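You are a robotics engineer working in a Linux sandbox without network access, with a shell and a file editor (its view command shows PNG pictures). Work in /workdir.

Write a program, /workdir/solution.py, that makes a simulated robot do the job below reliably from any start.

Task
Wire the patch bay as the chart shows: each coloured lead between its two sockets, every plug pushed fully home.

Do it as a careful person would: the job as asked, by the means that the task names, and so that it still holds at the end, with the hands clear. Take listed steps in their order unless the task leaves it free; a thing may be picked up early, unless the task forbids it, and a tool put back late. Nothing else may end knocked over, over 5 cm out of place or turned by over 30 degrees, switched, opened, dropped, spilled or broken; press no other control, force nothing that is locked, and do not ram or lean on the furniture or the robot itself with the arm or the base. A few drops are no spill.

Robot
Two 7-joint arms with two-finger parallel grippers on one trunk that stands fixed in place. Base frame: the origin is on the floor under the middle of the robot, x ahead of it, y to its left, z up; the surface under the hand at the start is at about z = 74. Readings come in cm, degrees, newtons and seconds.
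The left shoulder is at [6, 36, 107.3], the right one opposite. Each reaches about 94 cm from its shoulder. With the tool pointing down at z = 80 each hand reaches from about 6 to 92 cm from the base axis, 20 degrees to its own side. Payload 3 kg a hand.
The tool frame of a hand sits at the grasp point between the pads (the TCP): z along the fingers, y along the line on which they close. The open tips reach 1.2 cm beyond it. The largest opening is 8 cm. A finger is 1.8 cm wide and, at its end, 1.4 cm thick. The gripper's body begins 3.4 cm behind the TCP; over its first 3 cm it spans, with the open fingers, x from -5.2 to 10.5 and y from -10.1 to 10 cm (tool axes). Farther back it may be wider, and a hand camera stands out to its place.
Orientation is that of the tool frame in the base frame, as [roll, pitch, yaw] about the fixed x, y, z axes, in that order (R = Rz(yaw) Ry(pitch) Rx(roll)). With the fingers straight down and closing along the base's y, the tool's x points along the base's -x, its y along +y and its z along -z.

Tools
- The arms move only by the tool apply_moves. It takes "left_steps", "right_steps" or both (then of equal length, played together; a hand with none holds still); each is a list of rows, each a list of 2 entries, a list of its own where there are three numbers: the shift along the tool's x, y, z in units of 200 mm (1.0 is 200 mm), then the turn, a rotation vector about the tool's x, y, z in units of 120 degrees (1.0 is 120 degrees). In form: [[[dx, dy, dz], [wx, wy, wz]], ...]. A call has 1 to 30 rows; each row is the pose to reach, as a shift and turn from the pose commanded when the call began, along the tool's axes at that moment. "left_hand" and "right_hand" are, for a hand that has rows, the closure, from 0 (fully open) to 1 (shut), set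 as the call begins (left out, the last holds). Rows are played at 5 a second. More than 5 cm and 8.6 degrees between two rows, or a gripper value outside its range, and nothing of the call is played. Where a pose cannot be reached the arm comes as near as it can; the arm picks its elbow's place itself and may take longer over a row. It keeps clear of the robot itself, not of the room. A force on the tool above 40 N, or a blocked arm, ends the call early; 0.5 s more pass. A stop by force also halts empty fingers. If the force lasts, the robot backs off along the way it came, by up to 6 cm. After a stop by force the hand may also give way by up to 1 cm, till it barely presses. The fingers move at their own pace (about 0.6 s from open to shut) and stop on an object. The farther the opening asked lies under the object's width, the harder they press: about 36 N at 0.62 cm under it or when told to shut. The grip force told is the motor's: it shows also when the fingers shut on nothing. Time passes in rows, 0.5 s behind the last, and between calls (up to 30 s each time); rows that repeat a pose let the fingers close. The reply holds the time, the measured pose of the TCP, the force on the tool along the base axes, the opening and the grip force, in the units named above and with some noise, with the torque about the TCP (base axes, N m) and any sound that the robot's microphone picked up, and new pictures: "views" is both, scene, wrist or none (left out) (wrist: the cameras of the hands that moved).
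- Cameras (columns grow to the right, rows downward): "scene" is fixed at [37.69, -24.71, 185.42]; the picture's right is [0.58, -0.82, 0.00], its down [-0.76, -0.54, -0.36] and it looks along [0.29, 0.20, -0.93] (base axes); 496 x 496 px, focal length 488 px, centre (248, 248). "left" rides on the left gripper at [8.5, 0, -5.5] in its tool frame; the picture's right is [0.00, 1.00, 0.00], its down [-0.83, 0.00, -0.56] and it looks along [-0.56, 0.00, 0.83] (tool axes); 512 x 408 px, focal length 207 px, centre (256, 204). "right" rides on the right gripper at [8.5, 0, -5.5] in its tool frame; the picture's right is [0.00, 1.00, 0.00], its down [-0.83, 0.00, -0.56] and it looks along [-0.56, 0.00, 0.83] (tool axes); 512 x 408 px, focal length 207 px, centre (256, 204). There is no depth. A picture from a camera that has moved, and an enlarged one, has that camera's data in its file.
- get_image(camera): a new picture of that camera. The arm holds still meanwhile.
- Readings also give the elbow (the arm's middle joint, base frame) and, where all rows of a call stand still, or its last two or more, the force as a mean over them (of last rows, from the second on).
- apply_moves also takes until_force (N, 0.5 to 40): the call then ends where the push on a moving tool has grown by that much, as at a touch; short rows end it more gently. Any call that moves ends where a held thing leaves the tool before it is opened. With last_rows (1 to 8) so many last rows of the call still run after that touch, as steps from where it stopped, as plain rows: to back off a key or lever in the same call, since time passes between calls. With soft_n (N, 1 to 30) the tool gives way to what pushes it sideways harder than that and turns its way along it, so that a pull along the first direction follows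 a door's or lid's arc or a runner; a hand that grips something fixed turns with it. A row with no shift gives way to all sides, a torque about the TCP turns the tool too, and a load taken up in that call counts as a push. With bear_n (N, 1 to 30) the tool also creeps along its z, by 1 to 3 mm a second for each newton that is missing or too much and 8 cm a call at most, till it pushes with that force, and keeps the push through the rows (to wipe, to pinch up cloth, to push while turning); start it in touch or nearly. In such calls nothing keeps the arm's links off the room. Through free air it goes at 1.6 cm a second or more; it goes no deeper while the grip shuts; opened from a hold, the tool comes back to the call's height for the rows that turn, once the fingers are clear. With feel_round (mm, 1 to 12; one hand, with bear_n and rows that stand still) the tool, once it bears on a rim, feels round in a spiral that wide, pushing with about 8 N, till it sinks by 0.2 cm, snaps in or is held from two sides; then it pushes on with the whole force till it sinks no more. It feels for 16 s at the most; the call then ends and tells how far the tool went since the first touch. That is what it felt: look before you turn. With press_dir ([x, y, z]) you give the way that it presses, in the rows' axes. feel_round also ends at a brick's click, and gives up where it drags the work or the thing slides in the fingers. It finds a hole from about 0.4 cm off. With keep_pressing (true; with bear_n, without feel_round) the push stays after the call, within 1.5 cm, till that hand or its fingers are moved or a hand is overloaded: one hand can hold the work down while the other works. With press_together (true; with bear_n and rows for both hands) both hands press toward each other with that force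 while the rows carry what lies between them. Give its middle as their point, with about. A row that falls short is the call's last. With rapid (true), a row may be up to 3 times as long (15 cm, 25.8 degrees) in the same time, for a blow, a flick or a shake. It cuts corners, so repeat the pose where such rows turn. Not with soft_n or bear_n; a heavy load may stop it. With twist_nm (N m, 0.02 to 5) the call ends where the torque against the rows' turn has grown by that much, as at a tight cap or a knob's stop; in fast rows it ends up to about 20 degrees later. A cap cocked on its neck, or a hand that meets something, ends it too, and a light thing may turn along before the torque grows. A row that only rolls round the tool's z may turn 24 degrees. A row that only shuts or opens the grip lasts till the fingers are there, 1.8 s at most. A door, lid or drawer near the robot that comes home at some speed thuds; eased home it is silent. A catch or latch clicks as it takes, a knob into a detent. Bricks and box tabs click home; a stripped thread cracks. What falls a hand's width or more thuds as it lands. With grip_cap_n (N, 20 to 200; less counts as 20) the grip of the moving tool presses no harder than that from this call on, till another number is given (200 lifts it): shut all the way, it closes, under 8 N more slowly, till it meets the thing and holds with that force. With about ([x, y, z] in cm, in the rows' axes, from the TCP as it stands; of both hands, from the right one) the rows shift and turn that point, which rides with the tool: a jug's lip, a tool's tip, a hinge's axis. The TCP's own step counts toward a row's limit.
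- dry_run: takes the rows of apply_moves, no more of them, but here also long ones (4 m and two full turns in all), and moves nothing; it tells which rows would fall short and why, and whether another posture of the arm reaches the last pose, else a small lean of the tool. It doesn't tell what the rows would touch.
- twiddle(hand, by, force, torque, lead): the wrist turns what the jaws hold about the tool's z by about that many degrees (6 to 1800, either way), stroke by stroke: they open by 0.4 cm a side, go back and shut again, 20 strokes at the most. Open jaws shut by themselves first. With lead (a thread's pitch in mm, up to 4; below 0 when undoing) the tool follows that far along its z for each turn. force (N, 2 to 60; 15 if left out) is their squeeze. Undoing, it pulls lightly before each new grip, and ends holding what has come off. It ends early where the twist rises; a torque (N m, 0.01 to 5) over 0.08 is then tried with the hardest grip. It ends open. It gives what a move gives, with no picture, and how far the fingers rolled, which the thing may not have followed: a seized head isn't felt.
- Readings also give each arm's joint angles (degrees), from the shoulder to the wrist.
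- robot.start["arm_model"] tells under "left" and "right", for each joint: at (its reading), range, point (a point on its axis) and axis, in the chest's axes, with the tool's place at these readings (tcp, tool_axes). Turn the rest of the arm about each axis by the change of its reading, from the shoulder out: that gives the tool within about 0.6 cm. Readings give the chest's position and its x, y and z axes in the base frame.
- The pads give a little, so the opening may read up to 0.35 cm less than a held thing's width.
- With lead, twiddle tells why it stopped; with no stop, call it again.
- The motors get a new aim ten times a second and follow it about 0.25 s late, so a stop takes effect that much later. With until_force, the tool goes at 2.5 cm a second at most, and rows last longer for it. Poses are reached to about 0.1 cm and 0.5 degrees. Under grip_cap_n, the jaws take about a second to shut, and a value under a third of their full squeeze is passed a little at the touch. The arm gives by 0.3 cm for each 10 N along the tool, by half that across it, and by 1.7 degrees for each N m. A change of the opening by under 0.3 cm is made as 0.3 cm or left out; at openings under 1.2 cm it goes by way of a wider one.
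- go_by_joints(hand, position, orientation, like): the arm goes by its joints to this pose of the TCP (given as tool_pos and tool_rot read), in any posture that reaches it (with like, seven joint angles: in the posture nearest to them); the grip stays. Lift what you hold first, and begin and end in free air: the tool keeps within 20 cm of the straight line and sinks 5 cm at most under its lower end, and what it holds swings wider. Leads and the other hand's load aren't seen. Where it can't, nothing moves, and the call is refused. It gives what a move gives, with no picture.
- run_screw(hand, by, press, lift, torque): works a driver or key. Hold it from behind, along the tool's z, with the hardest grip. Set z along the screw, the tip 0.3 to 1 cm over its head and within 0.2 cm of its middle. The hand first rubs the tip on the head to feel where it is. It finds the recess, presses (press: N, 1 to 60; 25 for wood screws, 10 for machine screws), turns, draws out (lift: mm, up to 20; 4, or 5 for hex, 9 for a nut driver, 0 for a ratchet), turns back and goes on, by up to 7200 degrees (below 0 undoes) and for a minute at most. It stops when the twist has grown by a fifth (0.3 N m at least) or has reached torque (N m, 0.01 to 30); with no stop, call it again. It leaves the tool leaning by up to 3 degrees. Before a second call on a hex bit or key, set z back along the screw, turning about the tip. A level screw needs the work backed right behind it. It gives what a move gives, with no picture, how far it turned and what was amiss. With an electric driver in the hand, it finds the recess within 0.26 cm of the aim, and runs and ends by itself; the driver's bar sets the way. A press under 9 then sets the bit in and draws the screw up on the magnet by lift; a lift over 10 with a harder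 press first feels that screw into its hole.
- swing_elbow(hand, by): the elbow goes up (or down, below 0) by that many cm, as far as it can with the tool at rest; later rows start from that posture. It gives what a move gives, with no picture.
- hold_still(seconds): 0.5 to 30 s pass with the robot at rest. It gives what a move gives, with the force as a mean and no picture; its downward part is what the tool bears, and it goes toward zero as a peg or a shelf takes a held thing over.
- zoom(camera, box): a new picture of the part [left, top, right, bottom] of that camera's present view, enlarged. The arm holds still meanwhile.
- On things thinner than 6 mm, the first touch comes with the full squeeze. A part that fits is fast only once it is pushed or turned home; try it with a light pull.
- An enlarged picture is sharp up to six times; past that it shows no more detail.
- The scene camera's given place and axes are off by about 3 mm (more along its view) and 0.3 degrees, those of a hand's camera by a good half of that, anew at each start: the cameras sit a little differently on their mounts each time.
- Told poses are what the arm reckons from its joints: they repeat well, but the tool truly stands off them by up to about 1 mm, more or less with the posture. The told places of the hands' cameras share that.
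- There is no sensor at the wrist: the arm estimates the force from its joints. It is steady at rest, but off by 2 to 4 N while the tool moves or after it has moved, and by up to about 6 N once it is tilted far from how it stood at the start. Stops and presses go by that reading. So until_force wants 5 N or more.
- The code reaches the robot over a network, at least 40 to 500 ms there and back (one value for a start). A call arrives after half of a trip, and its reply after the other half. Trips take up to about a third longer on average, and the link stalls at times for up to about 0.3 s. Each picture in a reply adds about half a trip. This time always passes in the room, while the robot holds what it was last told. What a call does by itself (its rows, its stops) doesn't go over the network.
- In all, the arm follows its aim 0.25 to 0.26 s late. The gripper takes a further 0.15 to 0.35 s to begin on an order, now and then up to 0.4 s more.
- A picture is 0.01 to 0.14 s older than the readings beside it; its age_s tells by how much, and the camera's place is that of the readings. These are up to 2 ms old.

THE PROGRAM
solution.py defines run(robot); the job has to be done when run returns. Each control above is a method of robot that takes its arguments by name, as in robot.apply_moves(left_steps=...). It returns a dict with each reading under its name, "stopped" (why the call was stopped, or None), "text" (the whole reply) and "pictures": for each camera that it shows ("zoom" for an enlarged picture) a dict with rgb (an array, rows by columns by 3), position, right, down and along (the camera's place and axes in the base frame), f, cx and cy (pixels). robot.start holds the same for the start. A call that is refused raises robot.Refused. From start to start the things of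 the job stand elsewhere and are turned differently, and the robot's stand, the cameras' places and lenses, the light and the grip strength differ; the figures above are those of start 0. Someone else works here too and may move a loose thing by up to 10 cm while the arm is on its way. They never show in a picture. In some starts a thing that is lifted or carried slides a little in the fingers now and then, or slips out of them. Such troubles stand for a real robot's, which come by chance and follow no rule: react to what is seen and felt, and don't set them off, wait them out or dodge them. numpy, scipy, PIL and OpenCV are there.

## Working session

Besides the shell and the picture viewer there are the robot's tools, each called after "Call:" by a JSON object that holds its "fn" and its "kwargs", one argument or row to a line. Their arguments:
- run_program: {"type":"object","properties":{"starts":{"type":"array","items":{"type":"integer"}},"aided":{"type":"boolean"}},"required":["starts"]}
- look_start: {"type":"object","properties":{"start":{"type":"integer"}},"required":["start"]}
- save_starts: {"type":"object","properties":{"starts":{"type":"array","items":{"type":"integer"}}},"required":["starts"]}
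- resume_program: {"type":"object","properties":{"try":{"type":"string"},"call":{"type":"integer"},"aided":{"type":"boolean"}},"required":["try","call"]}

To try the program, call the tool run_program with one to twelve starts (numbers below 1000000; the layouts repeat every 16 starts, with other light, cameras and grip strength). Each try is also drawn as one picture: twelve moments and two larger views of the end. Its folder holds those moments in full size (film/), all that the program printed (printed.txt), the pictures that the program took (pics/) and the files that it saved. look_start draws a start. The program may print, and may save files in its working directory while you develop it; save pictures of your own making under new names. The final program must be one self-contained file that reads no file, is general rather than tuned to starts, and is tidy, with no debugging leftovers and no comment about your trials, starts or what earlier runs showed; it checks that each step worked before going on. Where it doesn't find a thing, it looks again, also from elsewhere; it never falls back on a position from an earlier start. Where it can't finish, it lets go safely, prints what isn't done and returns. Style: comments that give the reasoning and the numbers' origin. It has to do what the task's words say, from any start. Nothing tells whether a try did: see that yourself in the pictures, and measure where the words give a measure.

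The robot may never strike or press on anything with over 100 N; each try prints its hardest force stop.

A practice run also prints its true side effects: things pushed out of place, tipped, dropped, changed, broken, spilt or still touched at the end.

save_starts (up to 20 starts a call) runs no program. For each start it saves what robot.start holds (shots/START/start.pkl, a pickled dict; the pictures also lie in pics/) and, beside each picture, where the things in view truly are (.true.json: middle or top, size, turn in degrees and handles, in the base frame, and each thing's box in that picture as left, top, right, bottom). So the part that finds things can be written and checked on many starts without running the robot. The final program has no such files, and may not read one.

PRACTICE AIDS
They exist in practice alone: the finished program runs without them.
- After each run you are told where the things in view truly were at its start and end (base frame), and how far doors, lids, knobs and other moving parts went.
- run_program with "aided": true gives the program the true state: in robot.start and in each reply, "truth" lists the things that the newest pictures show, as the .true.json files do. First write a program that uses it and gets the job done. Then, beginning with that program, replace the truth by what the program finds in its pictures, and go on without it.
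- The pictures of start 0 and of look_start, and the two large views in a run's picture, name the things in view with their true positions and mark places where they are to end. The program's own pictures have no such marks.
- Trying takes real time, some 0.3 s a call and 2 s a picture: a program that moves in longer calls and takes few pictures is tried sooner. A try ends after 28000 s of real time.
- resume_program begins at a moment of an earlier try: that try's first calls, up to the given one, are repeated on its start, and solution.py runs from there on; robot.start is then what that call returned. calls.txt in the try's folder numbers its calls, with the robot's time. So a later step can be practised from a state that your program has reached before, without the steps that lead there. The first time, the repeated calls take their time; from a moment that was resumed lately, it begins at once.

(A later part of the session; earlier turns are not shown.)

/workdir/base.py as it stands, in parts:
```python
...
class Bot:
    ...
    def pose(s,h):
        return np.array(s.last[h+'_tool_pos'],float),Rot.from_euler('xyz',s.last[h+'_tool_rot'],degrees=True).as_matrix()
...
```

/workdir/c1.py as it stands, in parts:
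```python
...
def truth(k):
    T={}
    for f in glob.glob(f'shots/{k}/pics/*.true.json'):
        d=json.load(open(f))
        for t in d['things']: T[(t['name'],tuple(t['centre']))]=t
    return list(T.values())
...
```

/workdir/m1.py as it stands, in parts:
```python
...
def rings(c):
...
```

View /workdir/v/a.png

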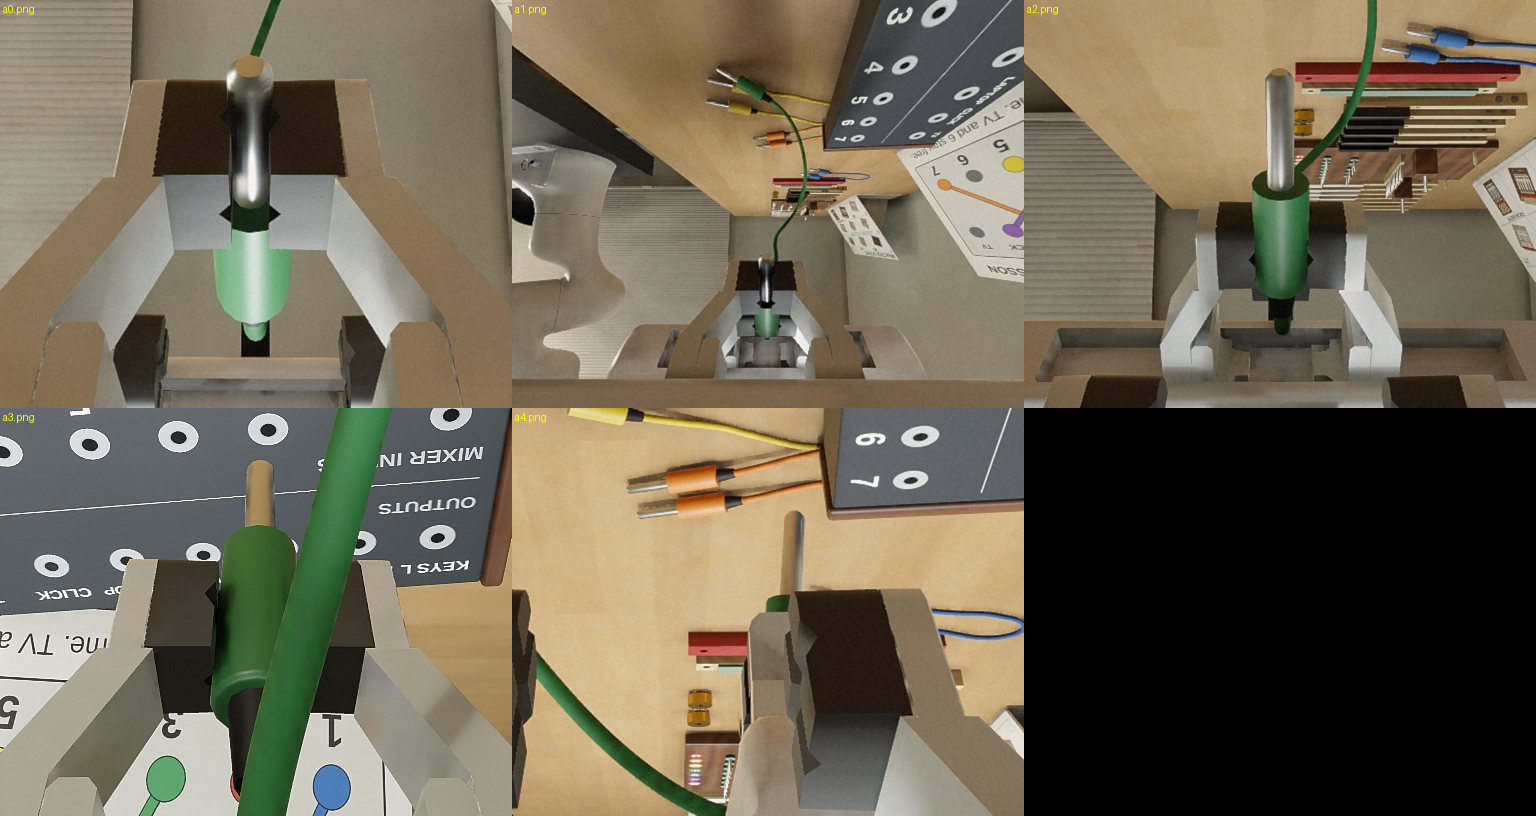

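```bash
cd /workdir; python - <<'E'
from c1 import *
for k in range(16):
    T=truth(k); s=pickle.load(open(f'shots/{k}/start.pkl','rb'))
    print(k,sorted({t['centre'][2] for t in T if t['name'].endswith('plug')}),s['left_tool_pos'],s['right_tool_pos'],s['chest position'],np.round(s['pictures']['left']['f'],1),np.round(s['pictures']['right']['f'],1),s['pictures']['left']['rgb'].shape)
print(s['arm_model']['left'])
p=s['pictures']['left']; R=Rot.from_euler('xyz',s['left_tool_rot'],degrees=True).as_matrix(); print(R.T@(p['position']-np.array(s['left_tool_pos'])),R.T@p['along'],p.keys())
E
mkdir -p src; cat > src/10_geom.py <<'E'
"""Wire a patch bay as its chart shows, with two arms.

A plug lies flat but has to go in upright, and the hand is too bulky to work
sideways over the panel.  So one hand (the giver) lifts each plug by its pin and
passes it to the other (the taker), which holds the barrel end-on and pushes it
home.  Units are cm, degrees and newtons, in the base frame unless said otherwise.
"""
import itertools

import cv2
import numpy as np
from scipy.optimize import least_squares
from scipy.spatial.transform import Rotation

UP = np.array([0.0, 0.0, 1.0])
TABLE = 74.0                    # height of the work top, as given

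# The plug, measured in close pictures.  Places along it count from the middle
# of the coloured barrel, positive toward the pin.
BARREL_HALF, BARREL_R = 1.55, 0.7
PIN_TIP, PIN_R = 4.55, 0.32
BOOT_END, BOOT_R = -2.75, 0.4

# The bay, measured likewise.  Its frame lies on the panel, midway between the
# sockets, with x toward the back row and y toward socket 1.
COLUMNS, PITCH, ROW_X = 7, 4.08, 4.0
BAY_HALF = np.array([7.6, 15.7])
BAY_HEIGHT = 5.0
FRONT, BACK = -1, 1


def unit(v):
    v = np.asarray(v, float)
    return v / np.linalg.norm(v, axis=-1, keepdims=True)


def turn(axis, degrees):
    return Rotation.from_euler(axis, degrees, degrees=True).as_matrix()


def heading(degrees):
    """Level unit vectors at these bearings."""
    a = np.radians(degrees)
    return np.stack([np.cos(a), np.sin(a), np.zeros_like(a)], -1)


def bearing(v):
    return np.degrees(np.arctan2(v[1], v[0]))


def wrap(degrees):
    return (degrees + 180.0) % 360.0 - 180.0


def ramp(x, low, high):
    return np.clip((x - low) / (high - low), 0.0, 1.0)


def grid(*axes):
    """All combinations of the given values, one to a row."""
    return np.stack(np.meshgrid(*axes, indexing="ij"), -1).reshape(-1, len(axes))

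E
cat > src/20_view.py <<'E'

# ---------------------------------------------------------------- pictures

# Colours are told by the tint (log R/G, log B/G), which shadows hardly change.
# Each lead's colour has a direction in that plane, with its tolerance (degrees).
# Wood has orange's direction, but only half its strength.
HUES = {"red": (-10, 20), "orange": (-57, 15), "yellow": (-84, 13),
        "green": (-138, 30), "blue": (138, 30), "purple": (57, 30)}
WOOD_TINT = np.array([0.22, -0.33])


class View:
    """One picture with its camera."""

    def __init__(self, picture, cast=(0.0, 0.0)):
        self.eye = np.array(picture["position"], float)
        self.axes = np.array([picture[k] for k in ("right", "down", "along")], float)
        self.f = float(picture["f"])
        self.centre = np.array([picture["cx"], picture["cy"]]) - 0.5
        self.grey = picture["rgb"].astype(np.float32).mean(2)
        # The 8 keeps the grain of dark parts from counting as colour.
        log = np.log(cv2.GaussianBlur(picture["rgb"].astype(np.float32), (0, 0), 0.8) + 8)
        self.light = log.mean(2)
        self.tint = (log[..., [0, 2]] - log[..., [1]] - cast).astype(np.float32)
        self.strength = np.linalg.norm(self.tint, axis=2)
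        self.hue = np.degrees(np.arctan2(self.tint[..., 1], self.tint[..., 0]))

    def pixel(self, points):
        d = (points - self.eye) @ self.axes.T
        return self.centre + self.f * d[..., :2] / np.maximum(d[..., 2:], 0.1)

    def ray(self, pixels):
        flat = (np.asarray(pixels, float) - self.centre) / self.f
        return flat @ self.axes[:2] + self.axes[2]

    def at_height(self, pixels, z):
        ray = self.ray(pixels)
        return self.eye + ray * (z - self.eye[2]) / ray[..., 2:]

    def scale(self, point):
        """Pixels to the cm at that point."""
        return self.f / max((point - self.eye) @ self.axes[2], 1.0)

    def shows(self, points, margin=0):
        uv = self.pixel(points)
        size = np.array(self.grey.shape[::-1])
        return ((uv >= margin) & (uv <= size - 1 - margin)).all(-1)

    def sample(self, image, points):
        """Values of an image of this view at a table (rows x columns) of points."""
        uv = self.pixel(points).astype(np.float32)
        return cv2.remap(image, uv, None, cv2.INTER_LINEAR, borderMode=cv2.BORDER_REPLICATE)

    def paint(self, colour):
        """How strongly each pixel has the colour, from 0 to 1."""
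        hue, tolerance = HUES[colour]
        match = 1 - ramp(np.abs(wrap(self.hue - hue)), 0.75 * tolerance, 1.4 * tolerance)
        return (match * ramp(self.strength, 0.2, 0.9)).astype(np.float32)

E
cat > src/30_bay.py <<'E'

# ----------------------------------------------------------------- the bay

MAP_PX = 10                     # pixels to the cm in flattened pictures of the panel
PATCH = 13                      # half the side of a landmark's patch: a ring and its margin


class Bay:
    """Pose of the bay: x, y, z of its origin, then yaw and the two small tilts."""

    def __init__(self, pose):
        self.pose = np.array(pose, float)
        self.origin, self.yaw = self.pose[:3], self.pose[3]
        self.axes = turn("zyx", self.pose[3:])

    def world(self, xy):
        return self.origin + np.asarray(xy, float) @ self.axes[:, :2].T

    def local(self, points):
        return (points - self.origin) @ self.axes

    def socket(self, socket):
        return self.world(socket_place(socket))

    def gap(self, points):
        """Level distance of points from the bay's outline, negative inside."""
        over = np.abs(self.local(points)[..., :2]) - BAY_HALF
        return np.linalg.norm(np.maximum(over, 0), axis=-1) + np.minimum(over.max(-1), 0)

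    def flatten(self, view, half):
        """The view as seen square to the panel, half[0] x half[1] cm to each side."""
        x, y = (np.arange(-n, n + 1) / MAP_PX for n in np.round(np.array(half) * MAP_PX))
        points = self.world(grid(x, y)).reshape(len(x), len(y), 3)
        return view.sample(view.grey, points), view.shows(points)


def socket_place(socket):
    row, column = socket
    return np.array([row * ROW_X, ((COLUMNS + 1) / 2 - column) * PITCH])


def ring_marks():
    """Landmarks (place, patch) for the sockets: bright rings from 0.35 to 0.93 cm."""
    r = np.hypot(*np.mgrid[-PATCH:PATCH + 1, -PATCH:PATCH + 1]) / MAP_PX
    ring = (ramp(r, 0.25, 0.45) - ramp(r, 0.83, 1.03)).astype(np.float32)
    return [(socket_place((row, column)), ring)
            for row in (FRONT, BACK) for column in range(1, COLUMNS + 1)]


def print_marks(view, bay):
    """Landmarks cut from the panel's lettering; they stay in sight when plugs hide the rings."""
    half = np.array([8.5, 15.0])
    flat, _ = bay.flatten(view, half)
    marks = []
    for place in grid([-6.2, -1.6, 1.6, 5.9], (np.arange(COLUMNS) - (COLUMNS - 1) / 2) * PITCH):
        i, j = np.round((place + half) * MAP_PX).astype(int)
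        patch = flat[i - PATCH + 3:i + PATCH - 2, j - PATCH:j + PATCH + 1]
        # Bare panel and the dividing line don't fix a place along the row.
        if np.abs(np.diff(patch, axis=1)).mean() > 0.05 * patch.mean():
            marks.append((np.array([i, j]) / MAP_PX - half, patch))
    return marks


def mark_matches(view, bay, marks, reach):
    """For each landmark, its match at all shifts up to reach (cm) from where bay puts it."""
    half = BAY_HALF + reach + 1.0
    flat, seen = bay.flatten(view, half)
    n = int(round(reach * MAP_PX))
    flat = np.where(seen, flat, flat[seen].mean() if seen.any() else 0).astype(np.float32)
    maps = []
    for place, patch in marks:
        i, j = np.round((place + half) * MAP_PX).astype(int)
        h, w = np.array(patch.shape) // 2 + n
        part = flat[i - h:i + h + 1, j - w:j + w + 1]
        # A faint fixed grain keeps featureless parts from matching by rounding errors.
        grain = np.indices(part.shape).sum(0) % 2
        maps.append(cv2.matchTemplate(part + 4 * grain.astype(np.float32), patch,
                                      cv2.TM_CCOEFF_NORMED))
    return np.array(maps)


def refine_bay(view, bay, marks):
    """Fit the pose to the landmarks found near their places; also gives their number."""
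    found = 0
    for reach in (0.9, 0.4):
        places, pixels = [], []
        for (place, _), match in zip(marks, mark_matches(view, bay, marks, reach)):
            peak = np.array(np.unravel_index(match.argmax(), match.shape))
            if match.max() < 0.68 or peak.min() == 0 or peak.max() == len(match) - 1:
                continue
            weight = np.maximum(match - match.max() + 0.15, 0)
            shift = (np.indices(match.shape) * weight).sum((1, 2)) / weight.sum() - len(match) // 2
            cut = np.round(place * MAP_PX) / MAP_PX
            places.append(place)
            pixels.append(view.pixel(bay.world(place + shift / MAP_PX)))
        if len(places) < 4:
            return bay, 0
        scale = view.scale(bay.origin)

        def misfit(pose):
            # Marks are good to 0.03 cm; a cord under the bay lifts it by up to 0.4 cm, or 1.5 degrees.
            error = (view.pixel(Bay(pose).world(places)) - pixels) / scale / 0.03
            return np.r_[error.ravel(), (pose[2] - TABLE - BAY_HEIGHT) / 0.4, pose[4:] / 1.0]

        fit = least_squares(misfit, bay.pose, loss="soft_l1")
        bay = Bay(fit.x)
        found = int((np.linalg.norm(fit.fun[:-3].reshape(-1, 2), axis=1) < 4).sum())
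    return bay, found


def search_bay(view, near, marks):
    """Look for the bay within 16 cm and 30 degrees of a guess: the landmarks vote."""
    votes = []
    for change in np.arange(-30, 31, 3):
        guess = Bay([*near.origin[:2], TABLE + BAY_HEIGHT, near.yaw + change, 0, 0])
        match = ramp(mark_matches(view, guess, marks, 16.0), 0.4, 0.8)
        total = sum(cv2.dilate(m, np.ones((5, 5))) for m in match)
        i, j = np.unravel_index(total.argmax(), total.shape)
        shift = (np.array([i, j]) - len(total) // 2) / MAP_PX
        votes.append((total.max(), Bay([*guess.world(shift), guess.yaw, 0, 0])))
    votes.sort(key=lambda vote: -vote[0])
    return max((refine_bay(view, bay, marks) for _, bay in votes[:3]), key=lambda fit: fit[1])

E
cat > t1.py <<'E'
import glob,pickle,time
exec(''.join(open(f).read() for f in sorted(glob.glob('src/[123]*.py'))))
np.set_printoptions(precision=2,suppress=True,linewidth=170)
from PIL import Image
ims=[]
for s in range(16,28):
    out=[]
    for nm in ('start_left','left_bay','right_bay','right_near'):
        v=View(pickle.load(open(f'runs/009_start{s}/{nm}.pkl','rb'))); t=time.time()
        bay,n=search_bay(v,Bay([65,-3,79,0,0,0]),ring_marks())
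        out.append(f'{bay.pose} {n}')
        if nm in('right_near','right_bay') and s in(16,17,21,23): ims.append(bay.flatten(v,(10,18))[0][::-1,::-1])
    print(s,*out,round(time.time()-t,1))
Image.fromarray(np.vstack([np.hstack(ims[i:i+2]) for i in range(0,8,2)]).astype(np.uint8)).resize((1444,1608)).save('v/a.png')
E
python t1.py
```

```text
0 [74.7] [53.57, 17.88, 109.77] [54.68, -37.53, 109.96] [0.0, 0.0, 107.3] 206.8 206.8 (408, 512, 3)
1 [74.7] [55.08, 12.84, 105.61] [57.4, -27.55, 104.43] [0.01, -0.0, 107.31] 206.8 206.8 (408, 512, 3)
2 [74.7] [55.88, 17.14, 101.98] [49.27, -29.24, 108.99] [0.0, -0.01, 107.3] 206.8 206.8 (408, 512, 3)
3 [74.7] [55.44, 16.39, 104.69] [55.27, -34.58, 108.49] [-0.01, -0.01, 107.3] 206.8 206.8 (408, 512, 3)
4 [74.7] [55.48, 19.53, 107.92] [50.35, -32.66, 99.76] [0.0, -0.01, 107.3] 206.8 206.8 (408, 512, 3)
5 [74.7] [47.97, 7.1, 104.69] [47.51, -31.21, 101.02] [-0.0, -0.0, 107.31] 206.8 206.8 (408, 512, 3)
6 [74.7] [57.26, 25.57, 106.04] [51.2, -23.75, 105.61] [0.0, 0.01, 107.32] 206.8 206.8 (408, 512, 3)
7 [74.7] [64.1, 25.99, 104.9] [50.03, -28.24, 101.83] [-0.0, -0.01, 107.29] 206.8 206.8 (408, 512, 3)
8 [74.7] [57.72, 21.98, 109.48] [56.55, -35.28, 107.86] [0.01, -0.0, 107.29] 206.8 206.8 (408, 512, 3)
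9 [74.7] [59.1, 12.21, 108.66] [52.0, -36.84, 104.7] [0.01, -0.0, 107.28] 206.8 206.8 (408, 512, 3)
10 [74.7] [61.85, 11.24, 105.18] [52.3, -32.47, 101.39] [0.0, 0.03, 107.3] 206.8 206.8 (408, 512, 3)
11 [74.7] [47.96, 7.02, 100.2] [49.36, -26.07, 108.4] [-0.01, 0.0, 107.29] 206.8 206.8 (408, 512, 3)
12 [74.7] [56.76, 16.93, 105.97] [46.68, -24.46, 110.49] [-0.01, -0.0, 107.31] 206.8 206.8 (408, 512, 3)
13 [74.7] [52.85, 14.84, 100.43] [56.88, -33.85, 107.81] [-0.02, 0.01, 107.29] 206.8 206.8 (408, 512, 3)
14 [74.7] [57.48, 28.49, 105.69] [53.75, -28.36, 105.7] [0.0, -0.0, 107.29] 206.8 206.8 (408, 512, 3)
15 [74.7] [64.39, 23.05, 106.21] [56.54, -26.72, 107.26] [0.01, 0.0, 107.29] 206.8 206.8 (408, 512, 3)
{'at': [7.1, 9.06, 5.67, 108.34, -1.02, 62.65, 13.16], 'range': [[-164.0, 164.0], [-99.0, 99.0], [-164.0, 164.0], [6.0, 174.0], [-164.0, 164.0], [-33.0, 179.0], [-209.0, 119.0]], 'point': [[6.0, 36.0, 0.0], [6.0, 36.0, 0.0], [10.94, 35.39, 31.21], [18.88, 33.57, 29.91], [55.81, 25.08, 19.6], [55.81, 25.08, 19.6], [64.38, 23.08, 8.9]], 'axis': [[0.0, 0.0, -1.0], [0.1236, 0.9923, 0.0], [-0.1562, 0.0195, -0.9875], [0.2199, 0.9754, -0.0156], [-0.8649, 0.2023, 0.4594], [0.2279, 0.9737, 0.0003], [0.0, -0.0003, 1.0]], 'slides': [False, False, False, False, False, False, False], 'tcp': [64.38, 23.08, -1.1], 'tool_axes': [[-1.0, 0.0002, 0.0], [0.0002, 1.0, 0.0003], [0.0, 0.0003, -1.0]]}
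[ 8.51  0.01 -5.55] [-0.56  0.    0.83] dict_keys(['position', 'right', 'down', 'along', 'f', 'cx', 'cy', 'age_s', 'rgb'])
16 [63.06 -3.11 79.16 -3.27  0.33 -0.18] 14 [62.95 -3.17 79.16 -3.27  0.41 -0.13] 14 [62.98 -3.23 79.01 -3.28  0.25  0.28] 14 [62.98 -3.12 78.97 -3.15  0.06  0.03] 14 2.0
17 [64.7  -3.2  79.19  5.04 -0.01  0.2 ] 13 [64.56 -3.23 79.18  5.08  0.13  0.25] 14 [65.05 -3.4  79.08  5.05  0.09  0.19] 14 [65.09 -3.43 79.    5.09  0.08  0.24] 14 1.8
18 [68.    2.64 79.1  -1.89  0.06 -0.27] 14 [67.9   2.51 79.01 -1.88  0.1  -0.23] 14 [68.05  2.6  78.9  -1.68  0.12  0.13] 14 [68.17  2.51 79.01 -1.73  0.2   0.09] 14 1.9
19 [63.44 -3.33 78.94 -0.68  0.33 -0.29] 14 [63.39 -3.34 78.97 -0.62  0.38 -0.13] 14 [63.08 -3.41 79.32 -0.44  0.24 -0.24] 14 [63.24 -3.39 79.35 -0.38  0.12 -0.19] 14 1.9
20 [67.43 -3.25 79.66  5.35 -0.29 -1.01] 13 [67.17 -3.3  79.62  5.3  -0.   -1.02] 14 [67.73 -3.08 79.    5.45  0.11 -0.73] 14 [67.75 -3.02 78.94  5.51  0.22 -0.58] 13 1.8
21 [67.38 -8.25 78.71  3.26 -0.01 -0.27] 14 [67.33 -8.24 78.74  3.3   0.06 -0.05] 14 [67.43 -8.2  78.9   3.3   0.14 -0.03] 14 [67.45 -8.15 78.88  3.32  0.2  -0.06] 14 1.9
22 [71.33  2.75 79.02  1.87  0.54  0.55] 14 [71.22  2.31 79.06  1.75  0.51  0.34] 14 [71.26  2.69 79.42  2.24  0.73  0.43] 14 [71.35  2.65 79.24  2.28  0.72  0.49] 12 1.8
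23 [61.28  5.95 78.87 -0.42  0.78 -0.12] 14 [61.31  5.81 78.88 -0.37  0.68 -0.08] 14 [60.91  5.86 78.89 -0.33  0.91  0.32] 14 [60.97  5.86 78.91 -0.5   0.62  0.14] 13 1.8
24 [73.56  3.05 79.37 -0.31  0.3  -0.14] 14 [73.43  2.8  79.39 -0.4   0.22 -0.22] 14 [72.98  3.2  78.81 -0.02  0.84  0.18] 14 [73.2   3.02 78.91 -0.12  0.67  0.17] 13 1.8
25 [ 63.38 -13.18  79.1    7.06   0.22  -0.27] 12 [ 63.29 -13.2   79.04   6.96   0.34  -0.23] 14 [ 63.48 -13.3   79.19   7.15   0.04   0.11] 14 [ 63.6  -13.38  79.07   7.2   -0.19   0.27] 13 1.7
26 [63.16 -8.17 79.22 -0.   -0.15 -0.29] 11 [62.98 -8.23 79.25 -0.13  0.02 -0.33] 14 [63.4  -8.05 78.83 -0.06  0.13 -0.09] 14 [63.37 -7.99 78.73 -0.01  0.07 -0.08] 14 1.7
27 [67.56 -8.25 79.25  1.73  0.49 -0.16] 14 [67.42 -8.27 79.33  1.77  0.51 -0.03] 14 [67.28 -8.36 79.09  1.76  0.73 -0.01] 14 [67.36 -8.36 79.13  1.74  0.74  0.06] 14 1.8
```

View /workdir/v/a.png

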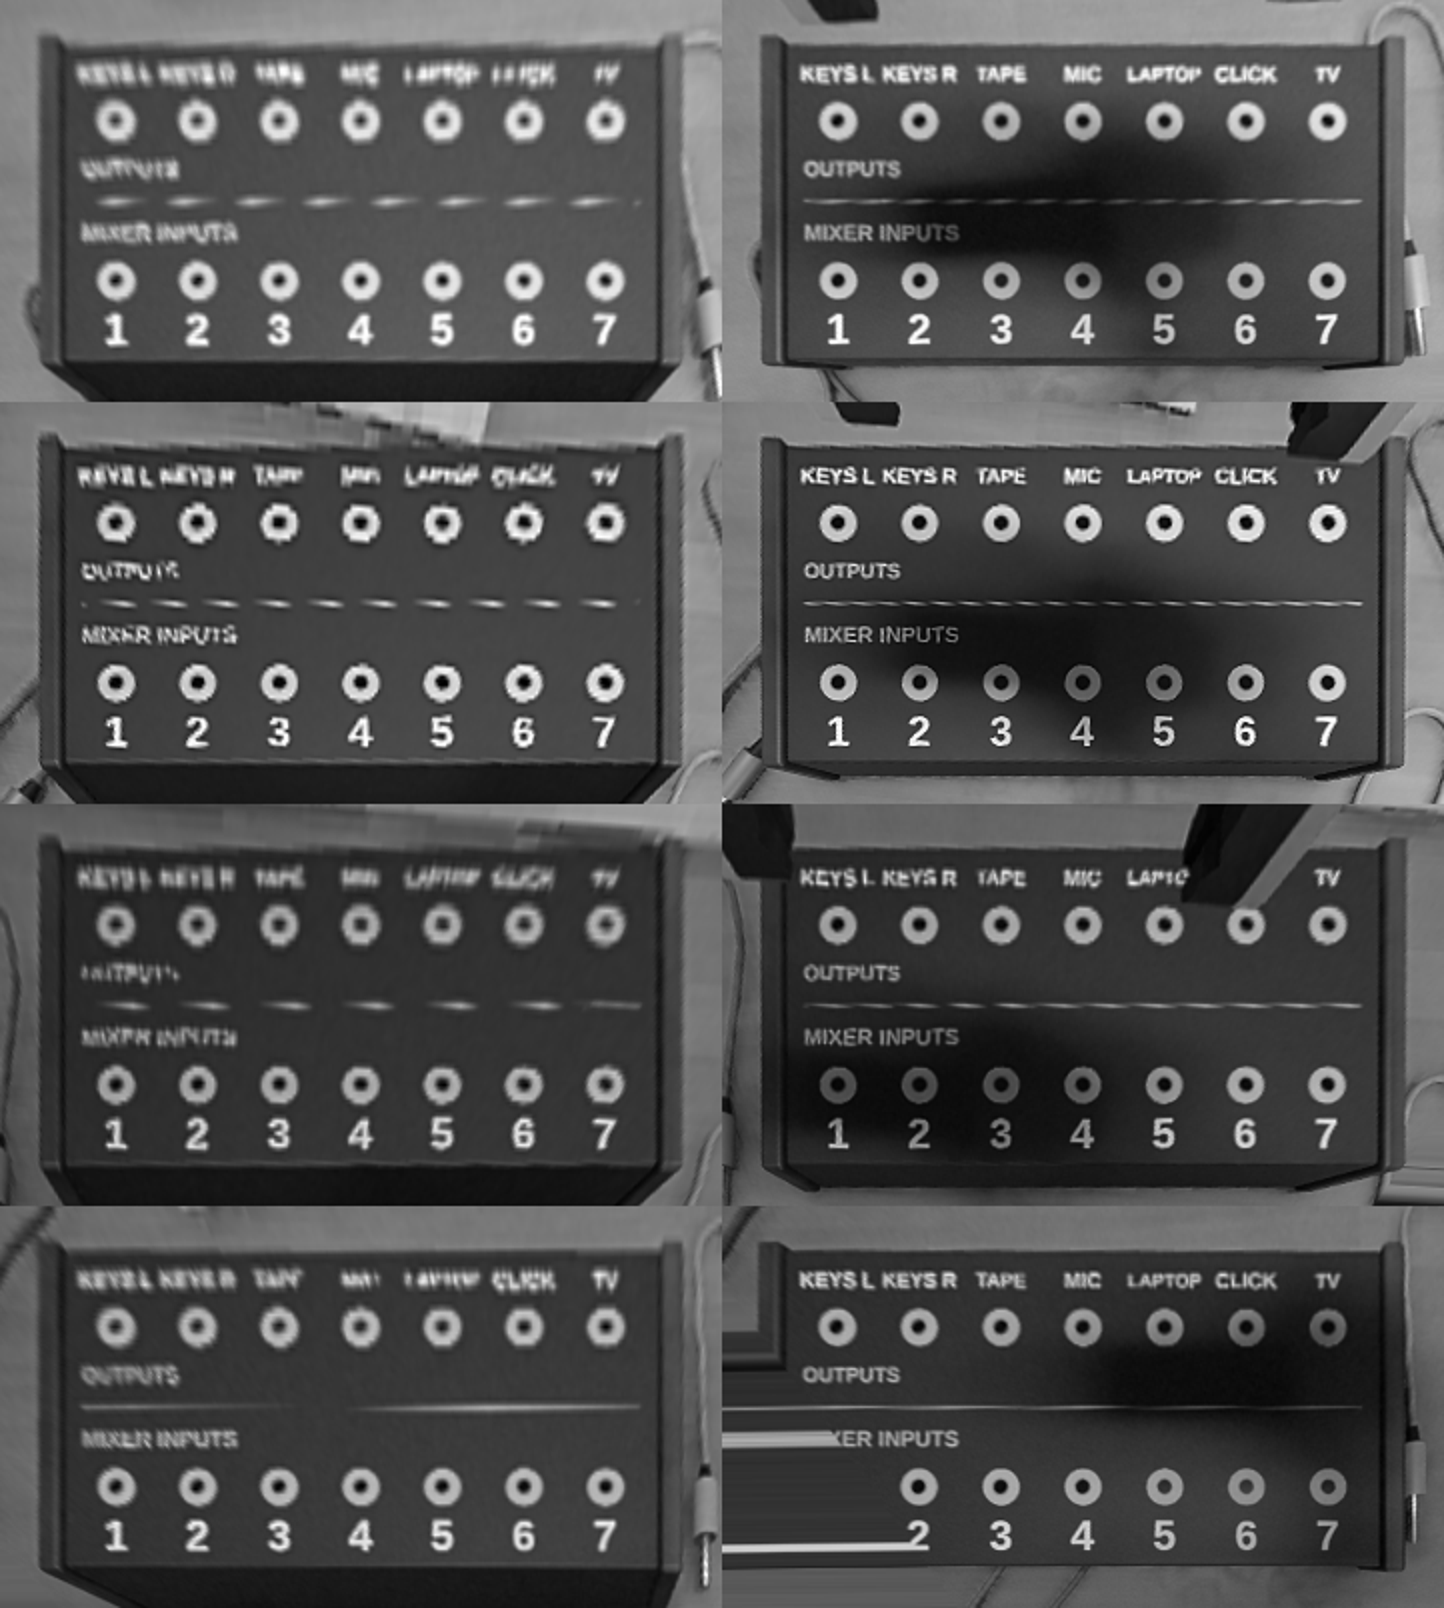

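```bash
cd /workdir; sed -i 's/BAY_HALF = np.array(\[7.6, 15.7\])/BAY_HALF = np.array([8.1, 16.0])/' src/10_geom.py; sed -i 's/\[-6.2, -1.6, 1.6, 5.9\]/[-6.4, -1.6, 1.6, 6.3]/; /cut = np.round(place/d' src/30_bay.py
cat > src/40_chart.py <<'E'

# --------------------------------------------------------------- the chart

DISC_R = 1.15                   # radius of the chart's discs


def chart_place(bay):
    """About where the middle of the chart's diagram stands: behind and above the bay."""
    return bay.world([15.0, 0.0]) + 8.0 * UP


def chart_discs(view, radius):
    """Centres (pixels) of round blots of about that radius on white paper."""
    size = 2 * int(2.2 * radius) + 1
    paper = cv2.morphologyEx(view.light, cv2.MORPH_CLOSE, np.ones((size, size)))
    ink = (view.light < paper - 0.25) | (view.strength > 0.35)
    depth = cv2.distanceTransform(ink.astype(np.uint8), cv2.DIST_L2, 5)
    depth = cv2.GaussianBlur(depth, (0, 0), 0.15 * radius)
    peaks = depth == cv2.dilate(depth, np.ones((int(1.5 * radius) | 1,) * 2))
    around = heading(np.arange(0, 360, 15))[:, :2]
    discs = []
    for row, column in np.argwhere(peaks & (depth > 0.35 * radius) & (depth < 1.4 * radius)):
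        here = np.array([column, row], float)
        u, v = np.clip(here + 2.1 * depth[row, column] * around, 0,
                       np.array(ink.shape[::-1]) - 1).astype(int).T
        # Only the disc's own line may leave it.
        if ink[v, u].mean() < 0.4 and all(np.linalg.norm(here - d) > radius for d in discs):
            discs.append(here)
    return np.array(discs)


def read_chart(view, bay):
    """The chart as {colour: [socket, socket]}, or None if it isn't wholly in view."""
    radius = DISC_R * view.scale(chart_place(bay))
    discs = chart_discs(view, radius)
    rows = []
    for first, last in itertools.combinations(discs, 2):
        along = unit(last - first)
        offset = discs - first
        row = discs[np.abs(offset @ [along[1], -along[0]]) < 0.45 * radius]
        row = row[(row - first) @ along > -1]
        row = row[(row - last) @ along < 1]
        if len(row) == COLUMNS:
            row = row[np.argsort(row @ along)]
            steps = np.log(np.diff(row @ along))
            if np.abs(np.diff(steps)).max() < 0.3:
                rows.append(row)
    if len(rows) != 2:
        return None
    # The upper row stands for the outputs at the back; both count from the robot's left.
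    rows.sort(key=lambda row: unit(view.ray(row))[:, 2].mean())
    chart = {}
    for name, row in zip((FRONT, BACK), rows):
        rays = view.ray(row)
        if np.cross(rays[0], rays[-1])[2] > 0:
            row = row[::-1]
        for column, (u, v) in enumerate(row.astype(int), 1):
            tint = np.median(view.tint[v - 1:v + 2, u - 1:u + 2].reshape(-1, 2), 0)
            if np.linalg.norm(tint) > 0.3:
                colour = min(HUES, key=lambda c: abs(wrap(bearing(tint) - HUES[c][0])))
                chart.setdefault(colour, []).append((name, column))
    return chart if chart and all(len(ends) == 2 for ends in chart.values()) else None

E
cat > src/50_plug.py <<'E'

# ---------------------------------------------------------------- the plugs

class PlugGauge:
    """Rates how well a plug of one colour, at many trial poses at once, fits one view."""

    def __init__(self, view, colour, near, edge):
        self.view, self.edge = view, edge       # edge: how far in and out of an outline to compare
        blur = max(0.5 * edge * view.scale(near), 0.5)
        layers = np.dstack([view.paint(colour), 0.6 * view.light, view.tint])
        self.layers = cv2.GaussianBlur(layers, (0, 0), blur)

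    def probe(self, centre, axis, along, across):
        """The layers at places along and across each trial plug, as seen from the camera."""
        side = unit(np.cross(axis, centre - self.view.eye))
        along, across = np.broadcast_arrays(along, across)
        points = (centre[:, None] + along[..., None] * axis[:, None]
                  + across[..., None] * side[:, None])
        return self.view.sample(self.layers, points)

    def strip(self, centre, axis, start, end, across):
        return self.probe(centre, axis, np.linspace(start, end, 6), across).mean(1)

    def sides(self, centre, axis, start=-1.3):
        """Fall of the colour across the barrel's two sides."""
        return np.mean([self.strip(centre, axis, start, 1.3, sign * (BARREL_R - self.edge))[:, 0]
                        - self.strip(centre, axis, start, 1.3, sign * (BARREL_R + self.edge))[:, 0]
                        for sign in (-1, 1)], 0)

    def end(self, centre, axis, sign):
        """Fall of the colour across the barrel's front (1) or rear (-1) end."""
        # Seen at a slant an end is a half ellipse; the nearer is notched by the pin or boot.
        cosine = sign * (unit(centre - self.view.eye) * axis).sum(1, keepdims=True)
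        slant = cosine / np.sqrt(np.maximum(1 - cosine ** 2, 0.05))
        middle = slant * np.where(slant > 0, BARREL_R, PIN_R if sign > 0 else BOOT_R)
        corner = np.abs(slant) * np.sqrt(BARREL_R ** 2 - 0.5 ** 2)
        outline = BARREL_HALF + np.hstack([corner, middle, corner])
        inner, outer = (self.probe(centre, axis, sign * (outline + d), np.array([-0.5, 0, 0.5]))
                        for d in (-1.3 * self.edge, 1.3 * self.edge))
        return (inner - outer)[..., 0].mean(1)

    def pin(self, centre, axis):
        """Contrast of any kind along the pin's two sides: it mirrors what is around it."""
        steps = [np.linalg.norm((self.strip(centre, axis, 2.3, 4.2, sign * (PIN_R - self.edge))
                                 - self.strip(centre, axis, 2.3, 4.2, sign * (PIN_R + self.edge)))[:, 1:],
                                axis=1) for sign in (-1, 1)]
        return np.tanh(2.5 * np.array(steps)).mean(0)

    def boot(self, centre, axis):
        """How much darker the boot's place is than the same place at the other end."""
        rear = self.probe(centre, axis, np.array([-2.2, -2.4, -2.55]), 0.0).mean(1)
        front = self.probe(centre, axis, np.array([[2.2, 2.55, 3.0, 3.6]] * 3).ravel(),
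                           np.repeat([-0.15, 0.0, 0.15], 4)).mean(1)
        return np.tanh(2.5 * (front - rear)[:, 1])

    def barrel(self, centre, axis):
        return (0.5 * self.sides(centre, axis) + 0.25 * self.end(centre, axis, 1)
                + 0.25 * self.end(centre, axis, -1))

    def whole(self, centre, axis):
        return (self.barrel(centre, axis) + 0.15 * self.pin(centre, axis)
                + 0.1 * self.boot(centre, axis))


def climb(rate, start, steps, rounds=9):
    """Maximum of a function of many rows at once, by a shrinking pattern search."""
    best, steps = np.array(start, float), np.array(steps, float)
    pattern = grid(*[(-1.0, 0.0, 1.0)] * len(best))
    for _ in range(rounds):
        trials = best + pattern * steps
        best = trials[rate(trials).argmax()]
        steps *= 0.72
    return best


def plug_line(pose):
    """Barrel centres and pin directions of poses: x, y, z, bearing and rise of the pin."""
    rise = np.radians(pose[:, 4:])
    return pose[:, :3], np.cos(rise) * heading(pose[:, 3]) + np.sin(rise) * UP


class Plug:
    def __init__(self, pose, rating):
        self.pose, self.rating = pose, rating
        self.centre, self.axis = (v[0] for v in plug_line(pose[None]))

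    def points(self, start=BOOT_END, end=PIN_TIP):
        return self.centre + np.arange(start, end, 0.5)[:, None] * self.axis


def barrel_blobs(view, colour, near):
    """Pixels where a patch thicker than a cord has more of the colour than its surroundings."""
    scale = view.scale(near)
    paint = cv2.GaussianBlur(view.paint(colour), (0, 0), 0.12 * scale)

    def opened(cm):
        size = (int(cm * scale) | 1,) * 2
        return cv2.morphologyEx(paint, cv2.MORPH_OPEN, cv2.getStructuringElement(cv2.MORPH_ELLIPSE, size))

    lump = cv2.GaussianBlur(opened(0.7) - opened(2.8), (0, 0), 0.5 * scale)
    peaks = (lump == cv2.dilate(lump, np.ones((int(2.5 * scale) | 1,) * 2))) & (lump > 0.12)
    rows, columns = np.nonzero(peaks)
    order = np.argsort(-lump[rows, columns])[:10]
    return np.column_stack([columns, rows])[order]


def find_plugs(view, colour, near, height=TABLE + BARREL_R):
    """Plugs of that colour that lie flat with their axis at that height, the clearest first."""
    gauge = PlugGauge(view, colour, near, 0.22)
    shifts = np.arange(-0.75, 0.8, 0.25)
    plugs = []
    for pixel in barrel_blobs(view, colour, near):
        if view.ray(pixel)[2] > -0.3:
            continue
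        x, y, z = view.at_height(pixel, height)
        trials = grid(x + shifts, y + shifts, [z], np.arange(0, 360, 8), [0])
        pose = trials[gauge.whole(*plug_line(trials)).argmax()]
        pose = climb(lambda p: gauge.whole(*plug_line(np.insert(p, [2, 3], [z, 0], 1))),
                     pose[[0, 1, 3]], [0.12, 0.12, 4])
        pose = np.insert(pose, [2, 3], [z, 0])
        line = plug_line(pose[None])
        plug = Plug(pose, gauge.whole(*line)[0])
        plug.parts = np.array([gauge.sides(*line), gauge.end(*line, 1), gauge.end(*line, -1), gauge.pin(*line), gauge.boot(*line)]).ravel()  #DBG
        plugs.append(plug)
    return sorted(plugs, key=lambda plug: -plug.rating)

E
cat > t2.py <<'E'
import glob,pickle,time
exec(''.join(open(f).read() for f in sorted(glob.glob('src/[12345]*.py'))))
np.set_printoptions(precision=2,suppress=True,linewidth=170)
for k in range(16):
    s=pickle.load(open(f'shots/{k}/start.pkl','rb'))
    bay,n=search_bay(View(s['pictures']['left']),Bay([65,-3,79,0,0,0]),ring_marks())
    v=View(s['pictures']['scene'])
    r=DISC_R*v.scale(chart_place(bay))
    print(k,bay.pose[:4],n,round(r,1),len(chart_discs(v,r)),read_chart(v,bay))
E
python t2.py
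cat > t3.py <<'E'
import glob,pickle,time
from c1 import truth
exec(''.join(open(f).read() for f in sorted(glob.glob('src/[12345]*.py'))))
np.set_printoptions(precision=2,suppress=True,linewidth=170)
T0=[];F0=[]
for s in range(16,28):
    T=truth(s-16)
    for nm,cols in (('left_side',('purple','red','green')),('right_side',('yellow','orange','blue'))):
      for z in ('','z'):
        v=View(pickle.load(open(f'runs/009_start{s}/{nm}{z}.pkl','rb'))); near=v.at_height(np.array([256,204]),74.7)
        for c in HUES:
            P=[np.array(t['centre']) for t in T if t['name']==c+' plug']
            for p in find_plugs(v,c,near):
                d=min([np.linalg.norm(p.centre+.9*p.axis-q) for q in P]+[99])
                (T0 if d<1.0 or (c=='purple' and p.centre[0]<74) else F0).append((round(float(p.rating),2),s,nm+z,c,round(float(d),2),p.pose[[0,1,3]].round(1),p.parts))
T0.sort(key=lambda r:r[0]);F0.sort(key=lambda r:-r[0])
print(len(T0),len(F0))
for r in T0[:25]: print('T',*r)
for r in F0[:30]: print('F',*r)
E
time python t3.py
```

```text
0 [63.09 -3.09 79.16 -3.  ] 14 5.2 68 {'blue': [(-1, 1), (1, 2)], 'red': [(-1, 2), (1, 1)], 'green': [(-1, 3), (1, 4)], 'purple': [(-1, 4), (1, 6)], 'yellow': [(-1, 5), (1, 3)], 'orange': [(-1, 7), (1, 5)]}
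1 [64.99 -3.5  79.02  4.76] 14 5.9 54 None
2 [68.2   2.82 79.01 -1.78] 14 5.6 51 {'blue': [(-1, 1), (1, 2)], 'red': [(-1, 2), (1, 1)], 'green': [(-1, 3), (1, 4)], 'purple': [(-1, 4), (1, 6)], 'yellow': [(-1, 5), (1, 3)], 'orange': [(-1, 7), (1, 5)]}
3 [63.3  -3.46 78.9  -0.73] 14 6.7 44 {'blue': [(-1, 1), (1, 2)], 'red': [(-1, 2), (1, 1)], 'green': [(-1, 3), (1, 4)], 'purple': [(-1, 4), (1, 6)], 'yellow': [(-1, 5), (1, 3)], 'orange': [(-1, 7), (1, 5)]}
4 [67.39 -3.1  79.24  5.5 ] 14 6.0 58 None
5 [67.16 -8.   79.34  3.4 ] 14 4.3 131 {'blue': [(-1, 1), (1, 2)], 'red': [(-1, 2), (1, 1)], 'green': [(-1, 3), (1, 4)], 'purple': [(-1, 4), (1, 6)], 'yellow': [(-1, 5), (1, 3)], 'orange': [(-1, 7), (1, 5)]}
6 [70.8   2.56 79.27  1.81] 14 5.5 85 {'blue': [(-1, 1), (1, 2)], 'red': [(-1, 2), (1, 1)], 'green': [(-1, 3), (1, 4)], 'purple': [(-1, 4), (1, 6)], 'yellow': [(-1, 5), (1, 3)], 'orange': [(-1, 7), (1, 5)]}
7 [61.14  6.   78.71 -0.7 ] 14 6.4 59 {'blue': [(-1, 1), (1, 2)], 'red': [(-1, 2), (1, 1)], 'green': [(-1, 3), (1, 4)], 'purple': [(-1, 4), (1, 6)], 'yellow': [(-1, 5), (1, 3)], 'orange': [(-1, 7), (1, 5)]}
8 [73.12  3.15 79.2  -0.34] 14 5.1 90 {'blue': [(-1, 1), (1, 2)], 'red': [(-1, 2), (1, 1)], 'green': [(-1, 3), (1, 4)], 'purple': [(-1, 4), (1, 6)], 'yellow': [(-1, 5), (1, 3)], 'orange': [(-1, 7), (1, 5)]}
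9 [ 63.86 -13.13  78.94   7.09] 14 6.4 26 {'blue': [(-1, 1), (1, 2)], 'red': [(-1, 2), (1, 1)], 'green': [(-1, 3), (1, 4)], 'purple': [(-1, 4), (1, 6)], 'yellow': [(-1, 5), (1, 3)], 'orange': [(-1, 7), (1, 5)]}
10 [63.49 -7.84 78.84  0.23] 14 6.5 63 {'blue': [(-1, 1), (1, 2)], 'red': [(-1, 2), (1, 1)], 'green': [(-1, 3), (1, 4)], 'purple': [(-1, 4), (1, 6)], 'yellow': [(-1, 5), (1, 3)], 'orange': [(-1, 7), (1, 5)]}
11 [67.18 -8.36 79.16  1.47] 13 5.0 80 {'blue': [(-1, 1), (1, 2)], 'red': [(-1, 2), (1, 1)], 'green': [(-1, 3), (1, 4)], 'purple': [(-1, 4), (1, 6)], 'yellow': [(-1, 5), (1, 3)], 'orange': [(-1, 7), (1, 5)]}
12 [63.75  2.23 78.97 -0.87] 14 5.2 78 None
13 [62.95 -8.42 78.67 -6.47] 14 6.2 44 {'blue': [(-1, 1), (1, 2)], 'red': [(-1, 2), (1, 1)], 'green': [(-1, 3), (1, 4)], 'purple': [(-1, 4), (1, 6)], 'yellow': [(-1, 5), (1, 3)], 'orange': [(-1, 7), (1, 5)]}
14 [65.37  7.39 79.01 -4.67] 14 5.3 70 {'blue': [(-1, 1), (1, 2)], 'red': [(-1, 2), (1, 1)], 'green': [(-1, 3), (1, 4)], 'purple': [(-1, 4), (1, 6)], 'yellow': [(-1, 5), (1, 3)], 'orange': [(-1, 7), (1, 5)]}
15 [69.36  2.41 79.05 -5.46] 14 5.5 40 {'blue': [(-1, 1), (1, 2)], 'red': [(-1, 2), (1, 1)], 'green': [(-1, 3), (1, 4)], 'purple': [(-1, 4), (1, 6)], 'yellow': [(-1, 5), (1, 3)], 'orange': [(-1, 7), (1, 5)]}
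290 717
T 0.28 16 left_side purple 99.0 [57.7 14.2 41.1] [0.19 0.1  0.11 0.37 0.81]
T 0.31 18 left_side purple 99.0 [70.2 21.4  6.9] [0.23 0.12 0.18 0.72 0.16]
T 0.32 16 right_side blue 0.31 [ 70.9 -42.1 148.3] [0.19 0.13 0.16 0.56 0.68]
T 0.34 16 left_sidez purple 99.0 [58.4 15.  48. ] [0.23 0.01 0.13 0.65 0.97]
T 0.34 16 left_sidez purple 99.0 [ 53.8  13.9 154.4] [0.19 0.12 0.14 0.62 0.84]
T 0.35 16 right_side blue 0.37 [ 68.5 -45.7 148. ] [0.21 0.11 0.18 0.5  0.98]
T 0.37 20 right_side blue 0.25 [ 67.  -42.5 156.8] [0.24 0.14 0.26 0.54 0.72]
T 0.39 18 left_sidez purple 99.0 [70.4 21.2  6. ] [0.29 0.11 0.27 0.87 0.22]
T 0.39 18 right_side blue 0.11 [ 68.2 -35.5 166.7] [0.26 0.15 0.23 0.52 0.89]
T 0.4 18 right_side blue 0.17 [ 67.2 -39.6 167.6] [0.28 0.16 0.23 0.52 0.87]
T 0.4 24 right_side blue 0.27 [ 72.2 -33.9 204.3] [0.27 0.16 0.22 0.55 0.83]
T 0.41 20 right_side blue 0.37 [ 65.3 -46.3 158.5] [0.25 0.16 0.22 0.61 0.93]
T 0.41 22 right_side blue 0.65 [ 61.5 -35.5 179.2] [0.26 0.2  0.22 0.59 0.84]
T 0.42 22 right_side blue 0.63 [ 61.5 -39.8 178.2] [0.28 0.21 0.25 0.62 0.79]
T 0.42 26 right_side blue 0.27 [ 48.2 -38.1 172.2] [0.25 0.22 0.23 0.61 0.91]
T 0.42 26 right_side purple 99.0 [ 72.3  17.3 281.1] [0.46 0.43 0.05 0.2  0.45]
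T 0.43 24 right_side blue 0.37 [ 73.8 -37.8 205.4] [0.29 0.15 0.26 0.65 0.85]
T 0.43 27 right_side blue 0.14 [ 46.2 -35.6 186.4] [0.31 0.3  0.29 0.28 0.85]
T 0.44 16 right_sidez blue 0.3 [ 68.6 -45.6 148. ] [0.34 0.16 0.17 0.59 0.97]
T 0.44 26 right_side blue 0.22 [ 47.7 -42.3 172.1] [0.27 0.24 0.25 0.63 0.89]
T 0.44 27 right_side blue 0.1 [ 45.8 -31.4 185.7] [0.32 0.32 0.26 0.33 0.83]
T 0.46 16 right_sidez blue 0.27 [ 70.9 -42.1 148.7] [0.34 0.18 0.29 0.63 0.8 ]
T 0.48 25 right_side purple 99.0 [ 51.1   7.9 348.7] [ 0.24 -0.06  0.81  0.88  0.42]
T 0.49 19 right_side blue 0.29 [ 47.8 -30.6 200.6] [0.35 0.33 0.27 0.47 0.93]
T 0.49 27 right_side purple 99.0 [71.4 17.  85.5] [0.59 0.02 0.21 0.58 0.47]
F 0.8 18 right_side yellow 2.13 [ 74.  -17.9 343.2] [0.69 0.61 0.57 0.44 0.91]
F 0.76 26 right_side red 2.1 [50.   6.6  6.1] [0.49 0.71 0.77 0.83 0.16]
F 0.71 18 right_sidez yellow 1.9 [ 73.7 -17.9 341.5] [0.67 0.2  0.52 0.68 0.91]
F 0.68 23 left_side yellow 1.96 [ 58.8 -16.7   3.6] [0.48 0.3  0.8  0.69 0.61]
F 0.64 21 left_sidez red 7.03 [ 54.7  15.1 224.6] [0.78 0.23 0.26 0.53 0.47]
F 0.64 23 left_side yellow 2.31 [ 59.2 -16.7   1.3] [0.5  0.64 0.32 0.63 0.58]
F 0.57 16 right_sidez red 77.17 [ 64.5 -51.3 350.5] [0.38 0.81 0.1  0.5  0.76]
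F 0.57 20 right_sidez red 73.15 [ 64.8 -50.8  -4.8] [0.43 0.82 0.08 0.32 0.89]
F 0.57 25 right_side red 7.48 [ 71.2  16.3 351.1] [0.49 0.12 0.37 0.81 0.81]
F 0.56 17 right_side red 74.78 [ 65.5 -51.2 349.8] [0.35 0.77 0.12 0.51 0.92]
F 0.55 21 right_sidez red 74.45 [ 70.7 -56.8 332.9] [0.48 0.29 0.2  0.63 0.94]
F 0.54 17 right_sidez red 75.69 [ 65.6 -52.3   1.3] [0.46 0.79 0.   0.36 0.6 ]
F 0.54 19 right_sidez red 70.32 [ 67.  -51.4 181.1] [ 0.47 -0.    0.61  0.51  0.75]
F 0.54 21 right_side red 74.79 [ 71.1 -57.  330.6] [0.52 0.35 0.22 0.3  0.95]
F 0.53 16 right_side red 77.23 [ 64.5 -51.4 351. ] [0.38 0.73 0.09 0.46 0.63]
F 0.53 18 right_sidez red 75.25 [ 74.3 -46.9  35.9] [0.21 0.37 0.72 0.34 0.98]
F 0.53 20 right_side red 73.2 [ 64.7 -50.9  -0.8] [0.45 0.75 0.01 0.33 0.69]
F 0.53 26 right_sidez yellow 7.78 [ 54.7 -24.7 337.4] [0.59 0.14 0.45 0.54 0.08]
F 0.52 21 right_side red 70.28 [ 54.9 -56.7 210. ] [0.3  0.84 0.23 0.02 0.98]
F 0.52 24 right_sidez red 77.55 [ 65.1 -47.1 184.3] [0.43 0.07 0.51 0.39 0.95]
F 0.52 25 right_side red 77.56 [ 74.9 -62.5  10.3] [0.43 0.79 0.08 0.03 0.79]
F 0.52 26 right_side red 64.32 [ 54.9 -56.6 210.6] [0.3  0.85 0.21 0.01 0.98]
F 0.52 27 right_side red 78.38 [ 70.6 -57.  334. ] [0.47 0.27 0.21 0.52 0.87]
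F 0.51 18 right_side red 75.38 [ 74.3 -47.1  33.1] [0.25 0.22 0.62 0.56 0.95]
F 0.51 19 right_side red 71.44 [ 67.4 -52.  210.3] [0.3  0.2  0.55 0.54 0.89]
F 0.51 21 left_side red 7.0 [ 54.6  15.1 223.8] [0.6  0.23 0.2  0.47 0.36]
F 0.51 22 left_side yellow 4.59 [ 60.9  -7.9 185.4] [0.46 0.34 0.02 0.71 0.79]
F 0.51 22 right_sidez yellow 4.94 [ 61.2  -7.5 181.7] [ 0.47  0.32 -0.    0.79  0.8 ]
F 0.51 24 right_sidez red 76.32 [ 74.7 -46.6  30.2] [0.18 0.31 0.72 0.42 0.95]
F 0.51 25 right_side yellow 53.43 [ 99.6 -10.4 282.8] [0.25 0.59 0.73 0.31 0.02]
real	0m52.212s
user	0m51.014s
sys	0m0.504s
```

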